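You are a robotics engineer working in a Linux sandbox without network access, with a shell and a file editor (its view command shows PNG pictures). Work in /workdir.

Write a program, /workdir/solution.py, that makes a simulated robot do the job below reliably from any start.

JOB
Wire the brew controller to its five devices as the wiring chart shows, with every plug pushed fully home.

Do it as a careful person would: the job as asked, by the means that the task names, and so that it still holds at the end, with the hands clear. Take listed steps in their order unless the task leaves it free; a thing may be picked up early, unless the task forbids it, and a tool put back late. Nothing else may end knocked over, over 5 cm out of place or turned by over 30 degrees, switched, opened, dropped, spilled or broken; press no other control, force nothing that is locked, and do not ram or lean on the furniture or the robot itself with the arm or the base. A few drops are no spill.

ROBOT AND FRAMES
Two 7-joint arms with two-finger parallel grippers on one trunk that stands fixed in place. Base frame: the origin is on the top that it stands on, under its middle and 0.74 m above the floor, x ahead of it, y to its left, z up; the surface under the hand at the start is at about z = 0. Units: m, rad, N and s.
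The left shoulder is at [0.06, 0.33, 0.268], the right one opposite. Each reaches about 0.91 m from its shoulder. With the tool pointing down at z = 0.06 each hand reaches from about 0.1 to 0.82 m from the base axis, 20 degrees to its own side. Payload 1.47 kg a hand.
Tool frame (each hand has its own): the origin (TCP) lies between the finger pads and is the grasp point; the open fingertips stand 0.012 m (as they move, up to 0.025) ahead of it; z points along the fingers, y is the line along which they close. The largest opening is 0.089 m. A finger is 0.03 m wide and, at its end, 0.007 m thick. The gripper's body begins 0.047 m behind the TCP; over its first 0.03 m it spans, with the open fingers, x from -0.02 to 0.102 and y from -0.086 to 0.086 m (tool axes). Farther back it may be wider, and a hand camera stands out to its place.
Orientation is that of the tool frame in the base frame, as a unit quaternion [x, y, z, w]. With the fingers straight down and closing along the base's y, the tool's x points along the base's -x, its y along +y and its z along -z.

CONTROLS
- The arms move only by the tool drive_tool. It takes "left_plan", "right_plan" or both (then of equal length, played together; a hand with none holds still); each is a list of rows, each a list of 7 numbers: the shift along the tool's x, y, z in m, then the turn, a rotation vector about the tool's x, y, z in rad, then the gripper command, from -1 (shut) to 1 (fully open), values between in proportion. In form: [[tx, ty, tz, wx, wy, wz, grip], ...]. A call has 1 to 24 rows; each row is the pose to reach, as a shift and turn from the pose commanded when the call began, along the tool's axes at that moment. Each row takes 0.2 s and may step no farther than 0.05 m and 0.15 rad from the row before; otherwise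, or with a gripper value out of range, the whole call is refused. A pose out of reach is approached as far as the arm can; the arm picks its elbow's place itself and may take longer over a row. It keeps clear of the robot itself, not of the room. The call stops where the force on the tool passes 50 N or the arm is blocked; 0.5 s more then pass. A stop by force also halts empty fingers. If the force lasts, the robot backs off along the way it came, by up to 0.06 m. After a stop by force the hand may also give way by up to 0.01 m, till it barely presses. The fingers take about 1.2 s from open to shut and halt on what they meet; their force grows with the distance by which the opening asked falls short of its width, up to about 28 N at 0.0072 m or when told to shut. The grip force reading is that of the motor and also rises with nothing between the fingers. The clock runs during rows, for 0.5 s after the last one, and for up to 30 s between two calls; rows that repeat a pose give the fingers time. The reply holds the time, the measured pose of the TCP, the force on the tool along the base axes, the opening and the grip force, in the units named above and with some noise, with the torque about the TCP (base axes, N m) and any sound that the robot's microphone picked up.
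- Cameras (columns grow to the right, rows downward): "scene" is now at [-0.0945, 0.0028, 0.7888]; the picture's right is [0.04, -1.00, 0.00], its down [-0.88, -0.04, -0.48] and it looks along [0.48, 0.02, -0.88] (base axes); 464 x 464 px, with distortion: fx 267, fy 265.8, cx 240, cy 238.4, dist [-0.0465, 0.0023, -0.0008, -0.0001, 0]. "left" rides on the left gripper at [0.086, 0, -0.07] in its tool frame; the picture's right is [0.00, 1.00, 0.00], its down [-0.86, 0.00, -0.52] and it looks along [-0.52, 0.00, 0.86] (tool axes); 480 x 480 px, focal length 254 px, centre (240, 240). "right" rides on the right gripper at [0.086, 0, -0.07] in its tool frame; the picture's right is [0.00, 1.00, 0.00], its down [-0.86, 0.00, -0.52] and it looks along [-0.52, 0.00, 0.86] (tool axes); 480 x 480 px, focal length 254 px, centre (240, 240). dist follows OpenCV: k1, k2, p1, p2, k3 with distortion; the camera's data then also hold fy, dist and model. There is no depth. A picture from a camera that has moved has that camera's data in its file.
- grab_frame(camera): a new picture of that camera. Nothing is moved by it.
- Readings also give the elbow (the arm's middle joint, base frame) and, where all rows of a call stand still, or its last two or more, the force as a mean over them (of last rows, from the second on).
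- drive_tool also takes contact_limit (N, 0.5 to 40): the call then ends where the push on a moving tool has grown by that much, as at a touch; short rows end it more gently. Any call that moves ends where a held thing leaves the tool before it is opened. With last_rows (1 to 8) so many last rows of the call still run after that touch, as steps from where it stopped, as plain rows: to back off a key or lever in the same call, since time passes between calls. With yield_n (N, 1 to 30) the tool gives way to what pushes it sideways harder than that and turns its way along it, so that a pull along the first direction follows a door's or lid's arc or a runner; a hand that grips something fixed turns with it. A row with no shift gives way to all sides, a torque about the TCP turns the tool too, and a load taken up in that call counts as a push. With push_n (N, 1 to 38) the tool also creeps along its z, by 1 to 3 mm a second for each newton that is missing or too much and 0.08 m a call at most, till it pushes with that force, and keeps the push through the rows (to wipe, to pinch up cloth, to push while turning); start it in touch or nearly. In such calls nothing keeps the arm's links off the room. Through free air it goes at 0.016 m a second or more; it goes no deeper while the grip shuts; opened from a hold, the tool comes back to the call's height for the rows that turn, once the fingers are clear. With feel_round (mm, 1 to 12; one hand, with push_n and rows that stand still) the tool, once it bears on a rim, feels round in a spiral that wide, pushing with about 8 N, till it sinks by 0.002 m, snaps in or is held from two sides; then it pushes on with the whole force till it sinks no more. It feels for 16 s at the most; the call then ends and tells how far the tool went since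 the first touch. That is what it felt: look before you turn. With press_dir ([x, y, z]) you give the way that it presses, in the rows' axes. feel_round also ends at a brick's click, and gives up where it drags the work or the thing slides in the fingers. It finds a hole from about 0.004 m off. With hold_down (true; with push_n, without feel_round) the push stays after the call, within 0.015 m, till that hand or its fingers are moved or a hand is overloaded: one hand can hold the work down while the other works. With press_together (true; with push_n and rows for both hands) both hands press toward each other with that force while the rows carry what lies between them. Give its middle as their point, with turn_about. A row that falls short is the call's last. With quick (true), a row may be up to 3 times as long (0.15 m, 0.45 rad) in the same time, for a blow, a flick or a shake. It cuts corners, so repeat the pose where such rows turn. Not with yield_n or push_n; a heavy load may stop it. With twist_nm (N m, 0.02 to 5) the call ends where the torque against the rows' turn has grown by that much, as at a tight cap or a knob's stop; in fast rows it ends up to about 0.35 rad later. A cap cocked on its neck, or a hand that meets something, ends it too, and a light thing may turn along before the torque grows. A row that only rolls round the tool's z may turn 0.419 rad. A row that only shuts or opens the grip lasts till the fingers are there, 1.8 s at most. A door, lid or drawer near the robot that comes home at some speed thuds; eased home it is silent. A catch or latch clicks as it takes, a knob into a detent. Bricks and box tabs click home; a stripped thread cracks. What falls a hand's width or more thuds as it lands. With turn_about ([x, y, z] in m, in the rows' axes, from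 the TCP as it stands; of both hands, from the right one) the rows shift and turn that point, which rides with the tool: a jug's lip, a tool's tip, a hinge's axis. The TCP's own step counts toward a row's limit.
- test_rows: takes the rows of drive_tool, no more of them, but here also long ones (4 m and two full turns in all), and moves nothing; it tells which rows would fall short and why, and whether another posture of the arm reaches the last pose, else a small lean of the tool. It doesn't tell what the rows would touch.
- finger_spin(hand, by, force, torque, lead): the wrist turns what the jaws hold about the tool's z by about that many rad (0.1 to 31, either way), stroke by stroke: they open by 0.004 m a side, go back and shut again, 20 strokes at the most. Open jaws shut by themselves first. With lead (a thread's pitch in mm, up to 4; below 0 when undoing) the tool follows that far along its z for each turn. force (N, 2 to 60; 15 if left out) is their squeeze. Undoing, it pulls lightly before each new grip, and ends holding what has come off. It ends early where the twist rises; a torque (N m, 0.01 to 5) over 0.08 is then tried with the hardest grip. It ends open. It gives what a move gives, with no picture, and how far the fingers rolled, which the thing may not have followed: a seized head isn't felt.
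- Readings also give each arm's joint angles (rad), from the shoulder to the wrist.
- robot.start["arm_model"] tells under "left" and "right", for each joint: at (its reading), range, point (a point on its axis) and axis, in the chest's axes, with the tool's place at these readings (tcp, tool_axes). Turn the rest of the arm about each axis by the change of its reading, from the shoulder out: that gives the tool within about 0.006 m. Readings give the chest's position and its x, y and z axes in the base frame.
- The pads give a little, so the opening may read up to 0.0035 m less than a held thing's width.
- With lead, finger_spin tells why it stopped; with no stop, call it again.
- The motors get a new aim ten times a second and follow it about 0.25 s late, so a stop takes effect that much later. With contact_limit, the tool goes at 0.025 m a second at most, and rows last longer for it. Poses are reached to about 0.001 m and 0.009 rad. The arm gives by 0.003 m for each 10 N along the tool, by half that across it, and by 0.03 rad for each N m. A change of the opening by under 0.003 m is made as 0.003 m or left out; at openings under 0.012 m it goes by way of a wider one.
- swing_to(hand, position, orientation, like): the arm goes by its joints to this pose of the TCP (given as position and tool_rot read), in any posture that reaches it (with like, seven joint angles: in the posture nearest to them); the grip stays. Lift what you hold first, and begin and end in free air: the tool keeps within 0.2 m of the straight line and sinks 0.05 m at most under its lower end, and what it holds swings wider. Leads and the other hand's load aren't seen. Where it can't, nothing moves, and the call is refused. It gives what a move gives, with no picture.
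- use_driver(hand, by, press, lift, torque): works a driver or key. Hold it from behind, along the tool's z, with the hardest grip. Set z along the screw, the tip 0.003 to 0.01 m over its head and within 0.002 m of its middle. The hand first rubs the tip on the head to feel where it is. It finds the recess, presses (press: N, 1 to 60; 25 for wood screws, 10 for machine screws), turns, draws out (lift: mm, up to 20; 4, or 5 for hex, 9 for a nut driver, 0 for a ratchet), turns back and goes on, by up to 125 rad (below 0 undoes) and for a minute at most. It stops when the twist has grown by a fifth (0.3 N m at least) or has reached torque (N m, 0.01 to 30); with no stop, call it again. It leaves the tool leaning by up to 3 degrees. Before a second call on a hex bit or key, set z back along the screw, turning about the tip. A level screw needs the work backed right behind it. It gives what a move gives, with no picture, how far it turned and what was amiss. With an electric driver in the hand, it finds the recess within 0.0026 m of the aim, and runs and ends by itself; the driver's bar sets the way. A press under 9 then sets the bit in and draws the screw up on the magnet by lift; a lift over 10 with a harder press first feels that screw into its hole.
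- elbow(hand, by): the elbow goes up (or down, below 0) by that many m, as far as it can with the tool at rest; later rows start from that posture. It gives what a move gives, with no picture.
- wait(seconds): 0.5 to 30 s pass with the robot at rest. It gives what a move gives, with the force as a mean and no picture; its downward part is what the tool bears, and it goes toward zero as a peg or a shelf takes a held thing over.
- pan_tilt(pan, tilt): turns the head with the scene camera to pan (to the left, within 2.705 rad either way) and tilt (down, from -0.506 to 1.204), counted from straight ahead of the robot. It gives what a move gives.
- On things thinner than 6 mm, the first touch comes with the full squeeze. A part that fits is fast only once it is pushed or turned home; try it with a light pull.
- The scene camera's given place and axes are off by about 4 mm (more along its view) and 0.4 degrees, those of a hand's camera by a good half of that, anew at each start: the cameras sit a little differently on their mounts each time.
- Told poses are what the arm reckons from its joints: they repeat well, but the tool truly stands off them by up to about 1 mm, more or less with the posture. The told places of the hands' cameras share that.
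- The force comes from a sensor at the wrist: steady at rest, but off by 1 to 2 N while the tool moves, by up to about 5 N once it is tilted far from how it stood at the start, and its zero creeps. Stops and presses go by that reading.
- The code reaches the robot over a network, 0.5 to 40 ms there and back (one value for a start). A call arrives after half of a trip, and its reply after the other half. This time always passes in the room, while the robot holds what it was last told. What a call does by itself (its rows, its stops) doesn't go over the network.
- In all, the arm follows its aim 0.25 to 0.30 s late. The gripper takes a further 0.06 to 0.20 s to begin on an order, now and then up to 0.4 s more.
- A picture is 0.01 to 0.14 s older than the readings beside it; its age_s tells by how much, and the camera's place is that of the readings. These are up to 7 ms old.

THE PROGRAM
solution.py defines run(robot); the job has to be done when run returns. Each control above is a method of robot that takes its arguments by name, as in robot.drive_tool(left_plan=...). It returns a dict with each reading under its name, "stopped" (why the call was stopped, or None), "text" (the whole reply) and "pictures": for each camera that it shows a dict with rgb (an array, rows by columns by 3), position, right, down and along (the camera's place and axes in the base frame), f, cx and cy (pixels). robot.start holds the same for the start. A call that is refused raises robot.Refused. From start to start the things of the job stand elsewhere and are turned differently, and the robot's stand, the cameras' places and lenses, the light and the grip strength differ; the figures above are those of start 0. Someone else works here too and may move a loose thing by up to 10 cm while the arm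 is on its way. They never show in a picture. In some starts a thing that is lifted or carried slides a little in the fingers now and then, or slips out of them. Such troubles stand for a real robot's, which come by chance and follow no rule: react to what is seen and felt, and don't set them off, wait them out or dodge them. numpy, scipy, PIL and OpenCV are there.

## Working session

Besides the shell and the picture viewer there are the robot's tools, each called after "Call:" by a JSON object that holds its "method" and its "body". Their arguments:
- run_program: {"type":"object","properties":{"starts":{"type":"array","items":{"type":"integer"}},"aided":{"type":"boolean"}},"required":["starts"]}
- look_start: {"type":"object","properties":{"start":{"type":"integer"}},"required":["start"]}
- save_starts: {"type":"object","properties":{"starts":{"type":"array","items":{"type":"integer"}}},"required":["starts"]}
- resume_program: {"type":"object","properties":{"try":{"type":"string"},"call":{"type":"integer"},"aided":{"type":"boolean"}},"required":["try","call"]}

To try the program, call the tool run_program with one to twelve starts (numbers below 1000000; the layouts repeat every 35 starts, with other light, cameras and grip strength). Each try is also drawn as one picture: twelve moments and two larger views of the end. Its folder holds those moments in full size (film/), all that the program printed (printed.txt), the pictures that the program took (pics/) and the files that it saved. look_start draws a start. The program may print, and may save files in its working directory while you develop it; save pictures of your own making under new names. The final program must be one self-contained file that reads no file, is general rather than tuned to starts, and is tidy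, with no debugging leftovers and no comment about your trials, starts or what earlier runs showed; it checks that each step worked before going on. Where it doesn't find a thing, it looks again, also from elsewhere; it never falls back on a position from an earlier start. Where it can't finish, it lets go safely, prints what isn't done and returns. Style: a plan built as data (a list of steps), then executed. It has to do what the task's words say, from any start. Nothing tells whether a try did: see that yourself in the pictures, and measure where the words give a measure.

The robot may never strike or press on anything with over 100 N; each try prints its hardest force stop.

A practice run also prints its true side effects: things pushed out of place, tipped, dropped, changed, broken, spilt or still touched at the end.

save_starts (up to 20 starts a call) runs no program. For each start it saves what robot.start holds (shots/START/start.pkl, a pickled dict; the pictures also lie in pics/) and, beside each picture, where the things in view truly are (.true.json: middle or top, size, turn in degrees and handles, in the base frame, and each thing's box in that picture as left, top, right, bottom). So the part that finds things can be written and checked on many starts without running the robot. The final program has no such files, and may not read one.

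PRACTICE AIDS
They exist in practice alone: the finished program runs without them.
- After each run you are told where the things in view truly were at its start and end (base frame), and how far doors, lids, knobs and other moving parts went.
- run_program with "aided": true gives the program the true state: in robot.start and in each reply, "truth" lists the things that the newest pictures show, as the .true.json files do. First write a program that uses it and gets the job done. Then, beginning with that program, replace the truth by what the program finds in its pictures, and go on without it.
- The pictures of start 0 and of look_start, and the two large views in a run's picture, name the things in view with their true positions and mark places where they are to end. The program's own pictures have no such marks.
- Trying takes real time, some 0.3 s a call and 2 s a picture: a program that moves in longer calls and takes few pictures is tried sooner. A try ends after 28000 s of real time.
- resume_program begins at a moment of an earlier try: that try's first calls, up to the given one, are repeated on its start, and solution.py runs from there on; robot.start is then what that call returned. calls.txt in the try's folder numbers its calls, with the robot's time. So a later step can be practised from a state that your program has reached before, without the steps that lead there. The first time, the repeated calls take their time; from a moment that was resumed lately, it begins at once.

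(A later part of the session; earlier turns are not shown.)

View /workdir/tmp/c1.png

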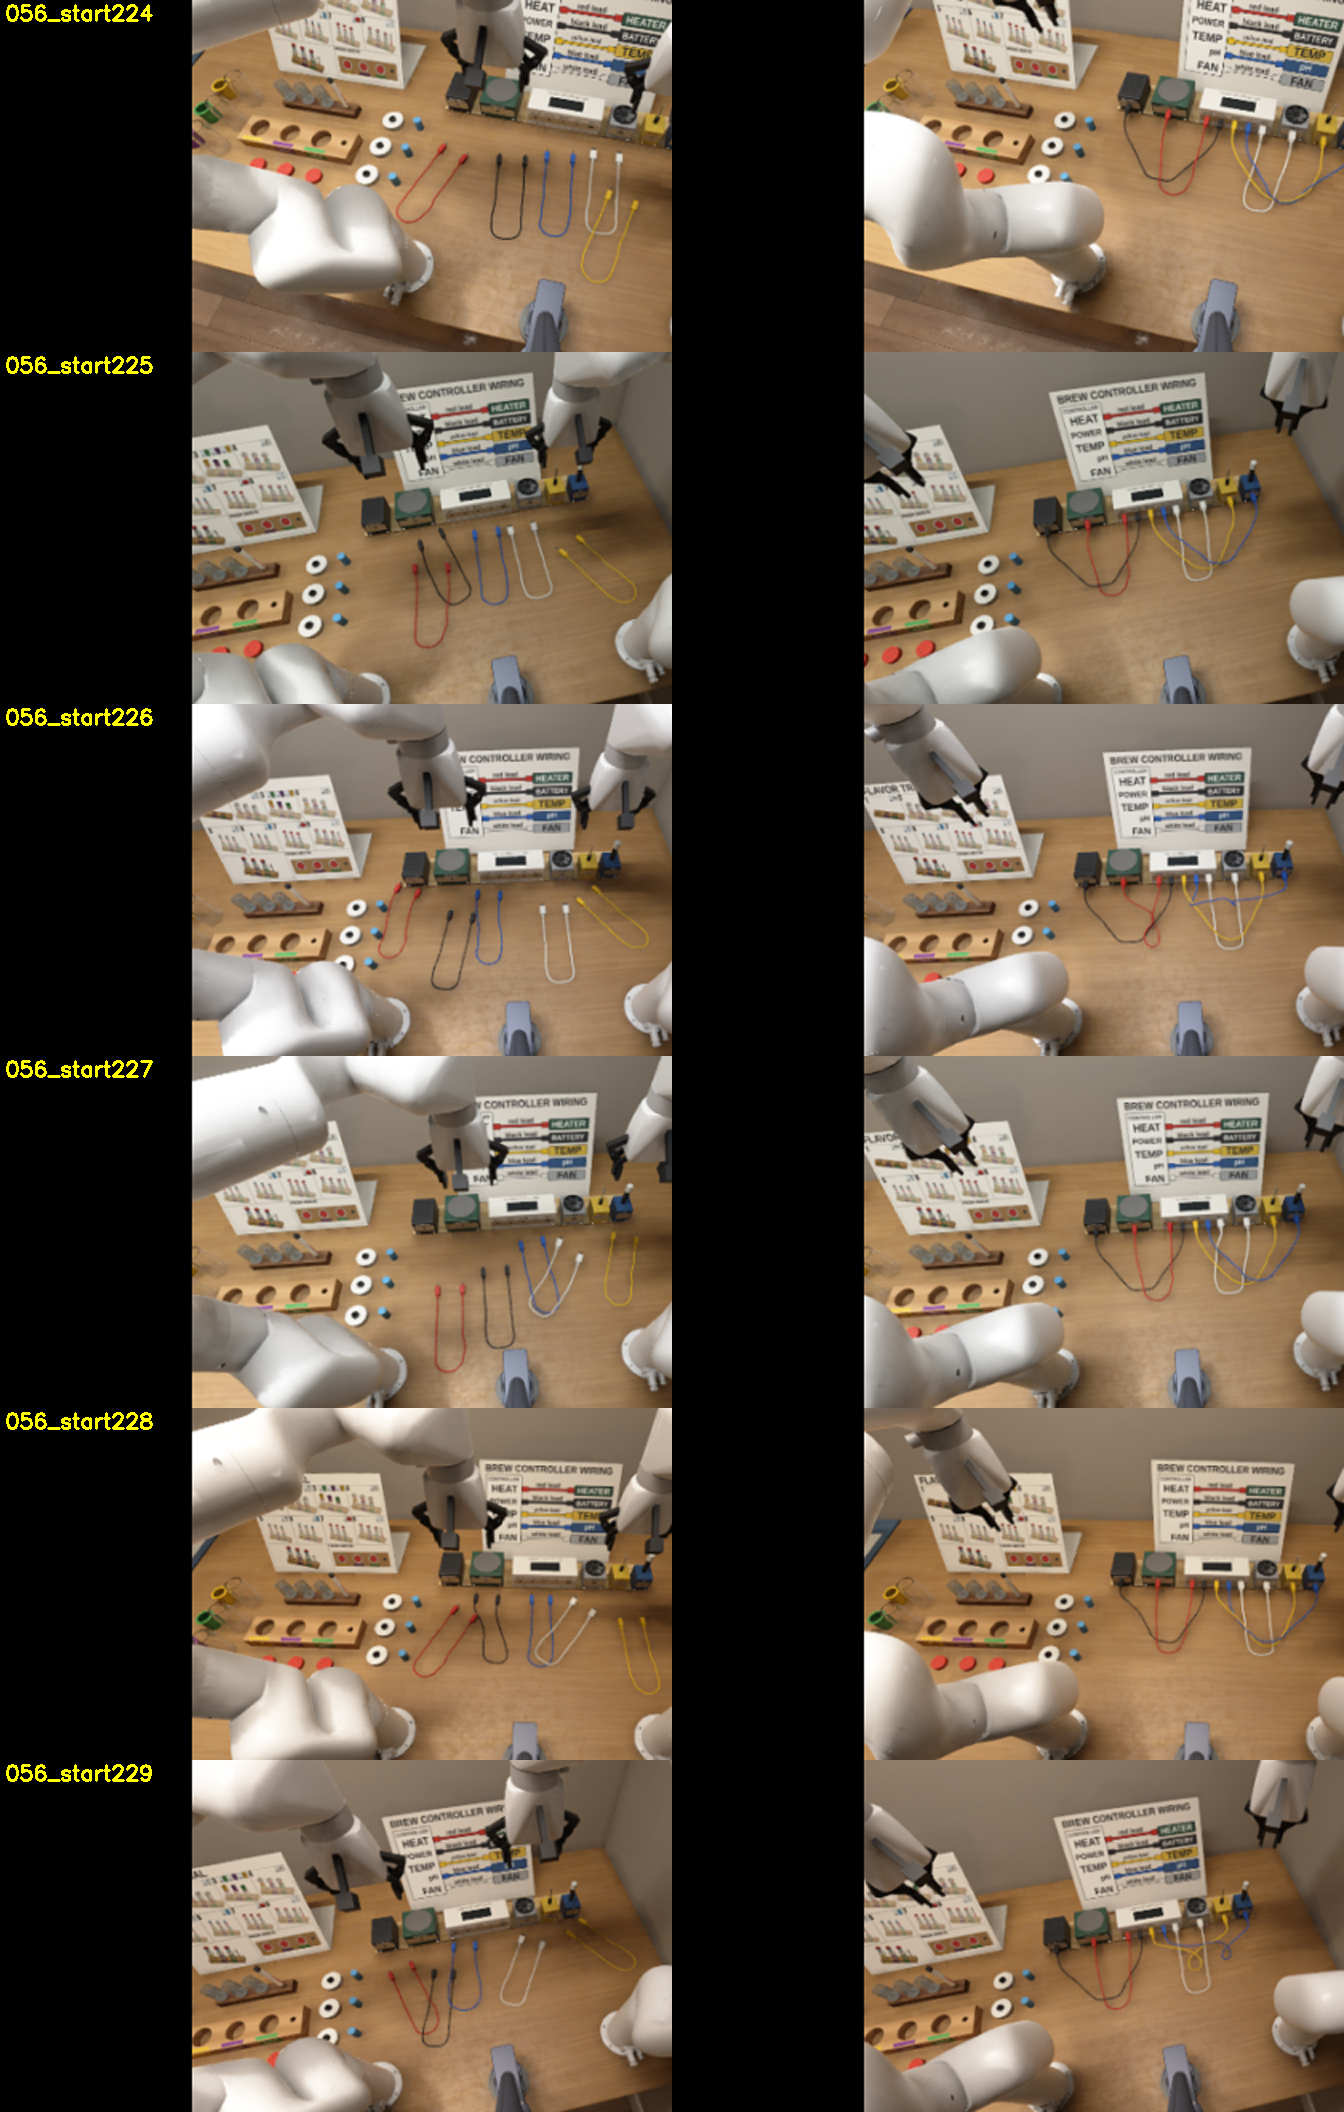

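View /workdir/tmp/c2.png

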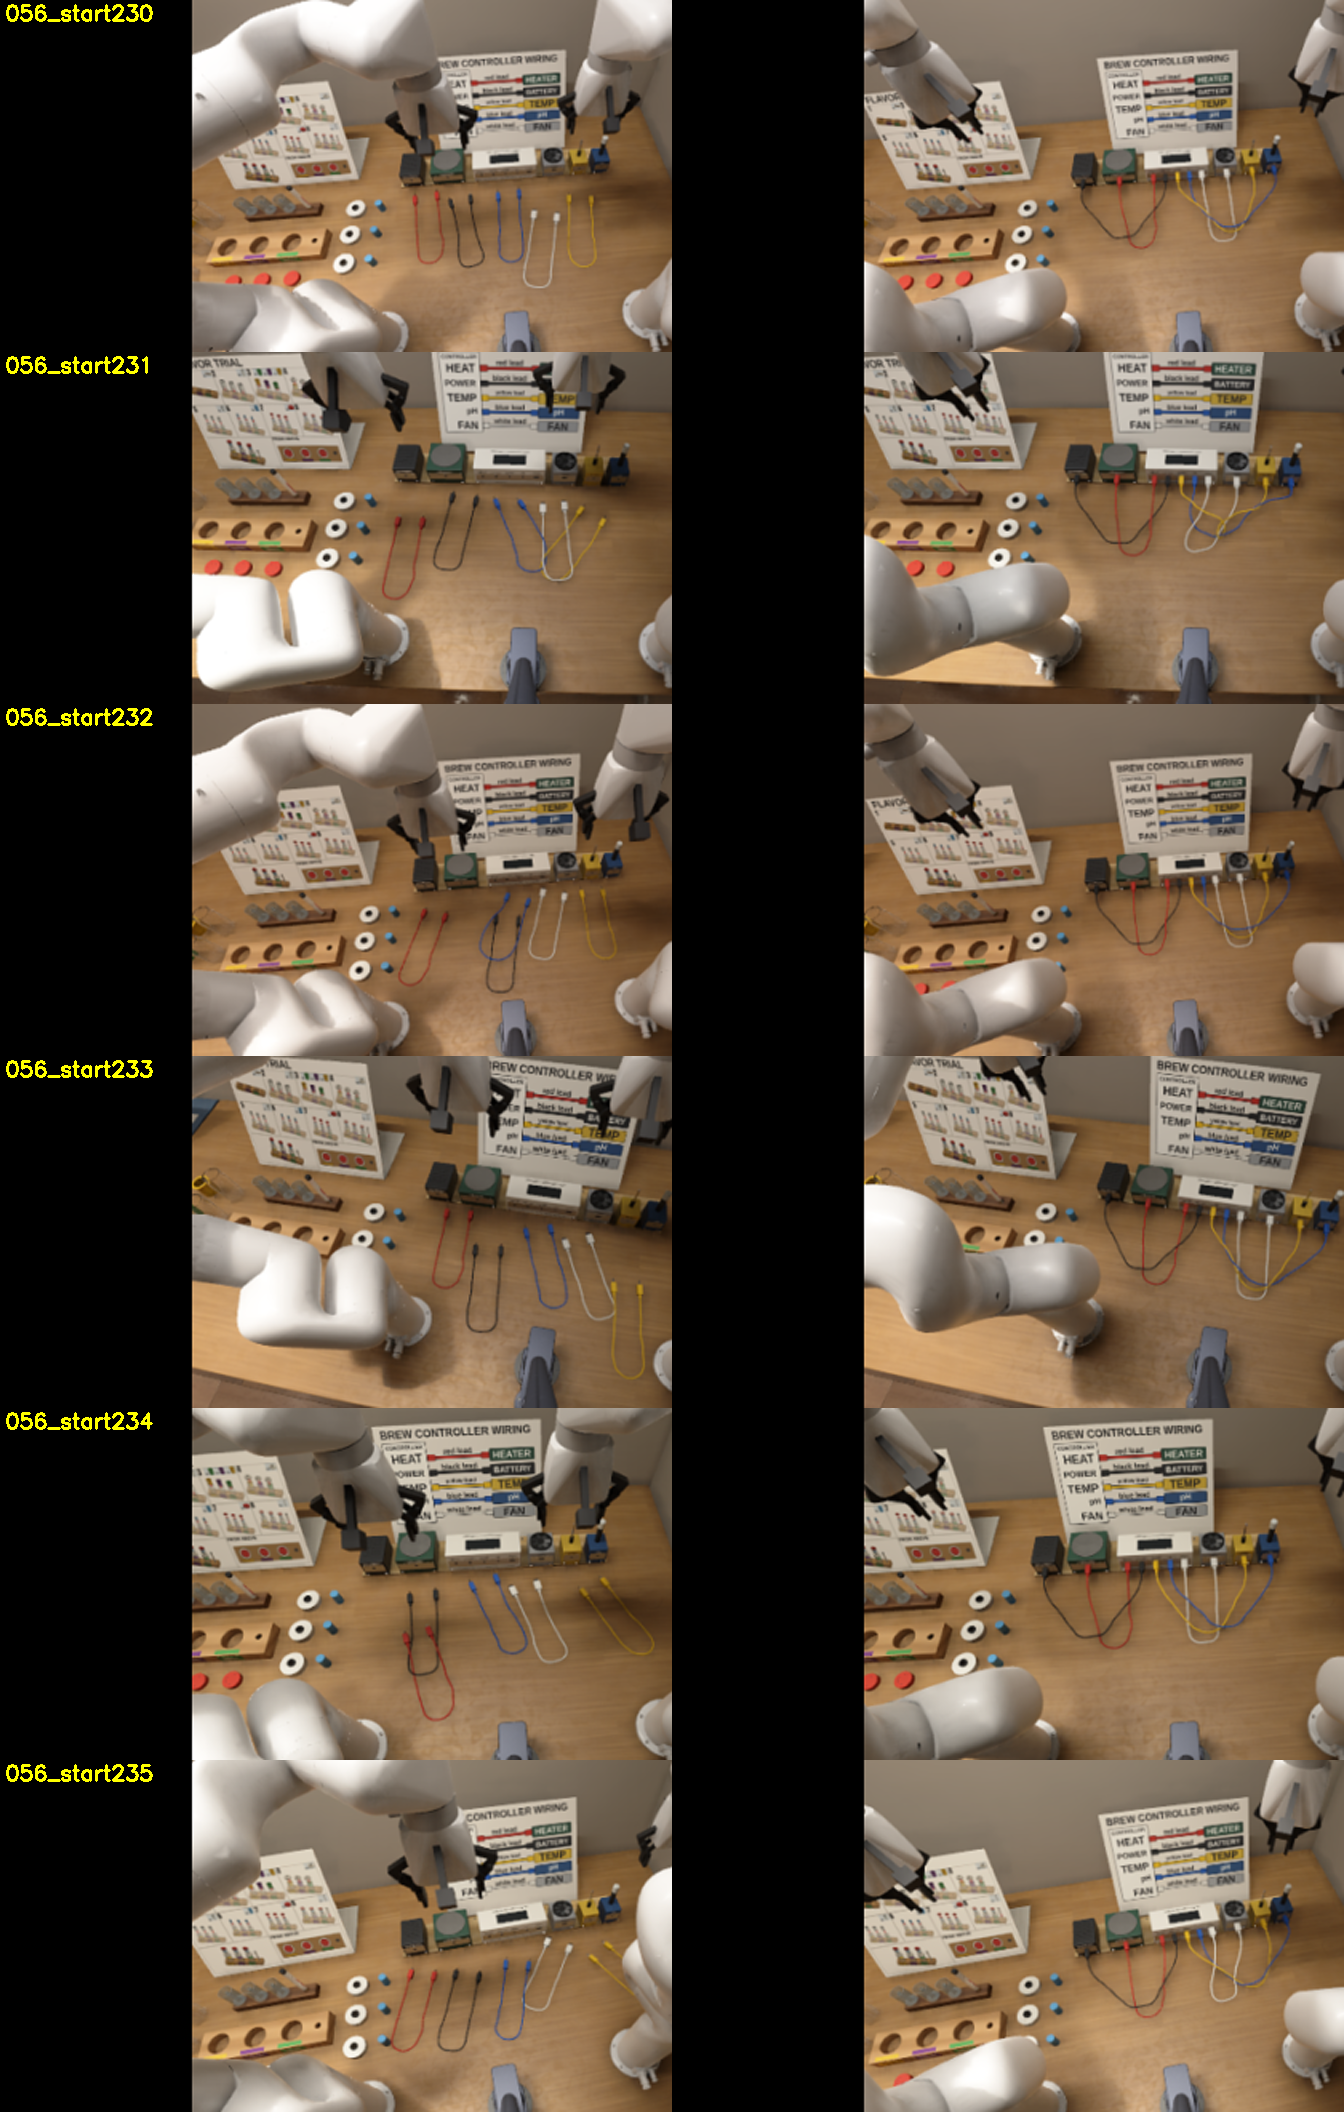

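View /workdir/tmp/a.png

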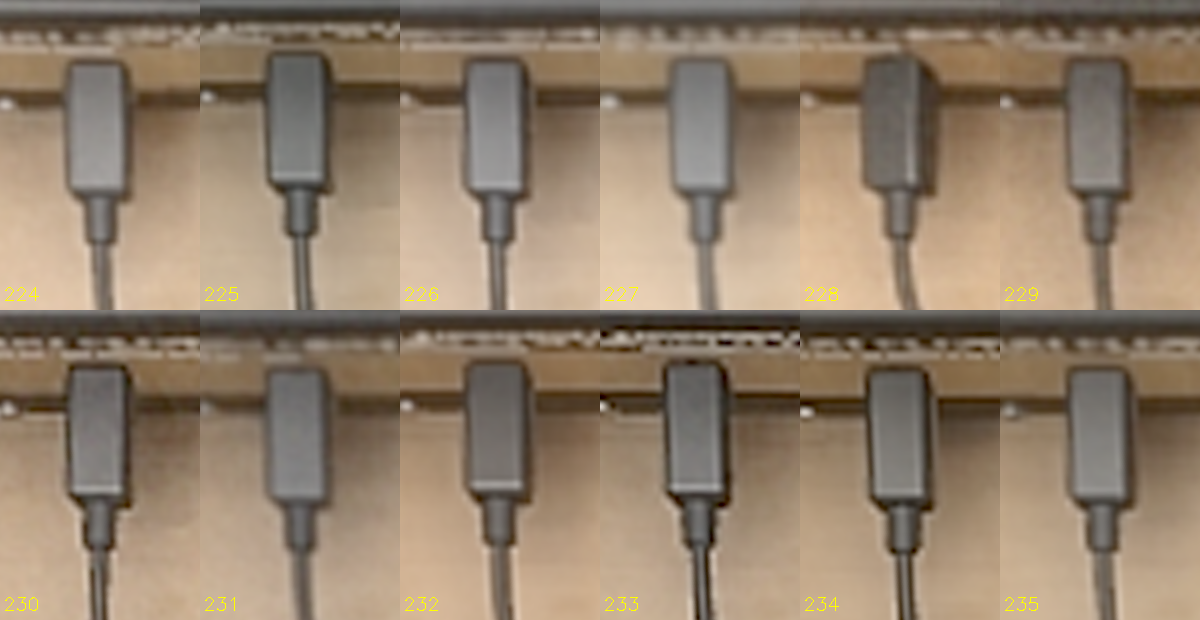

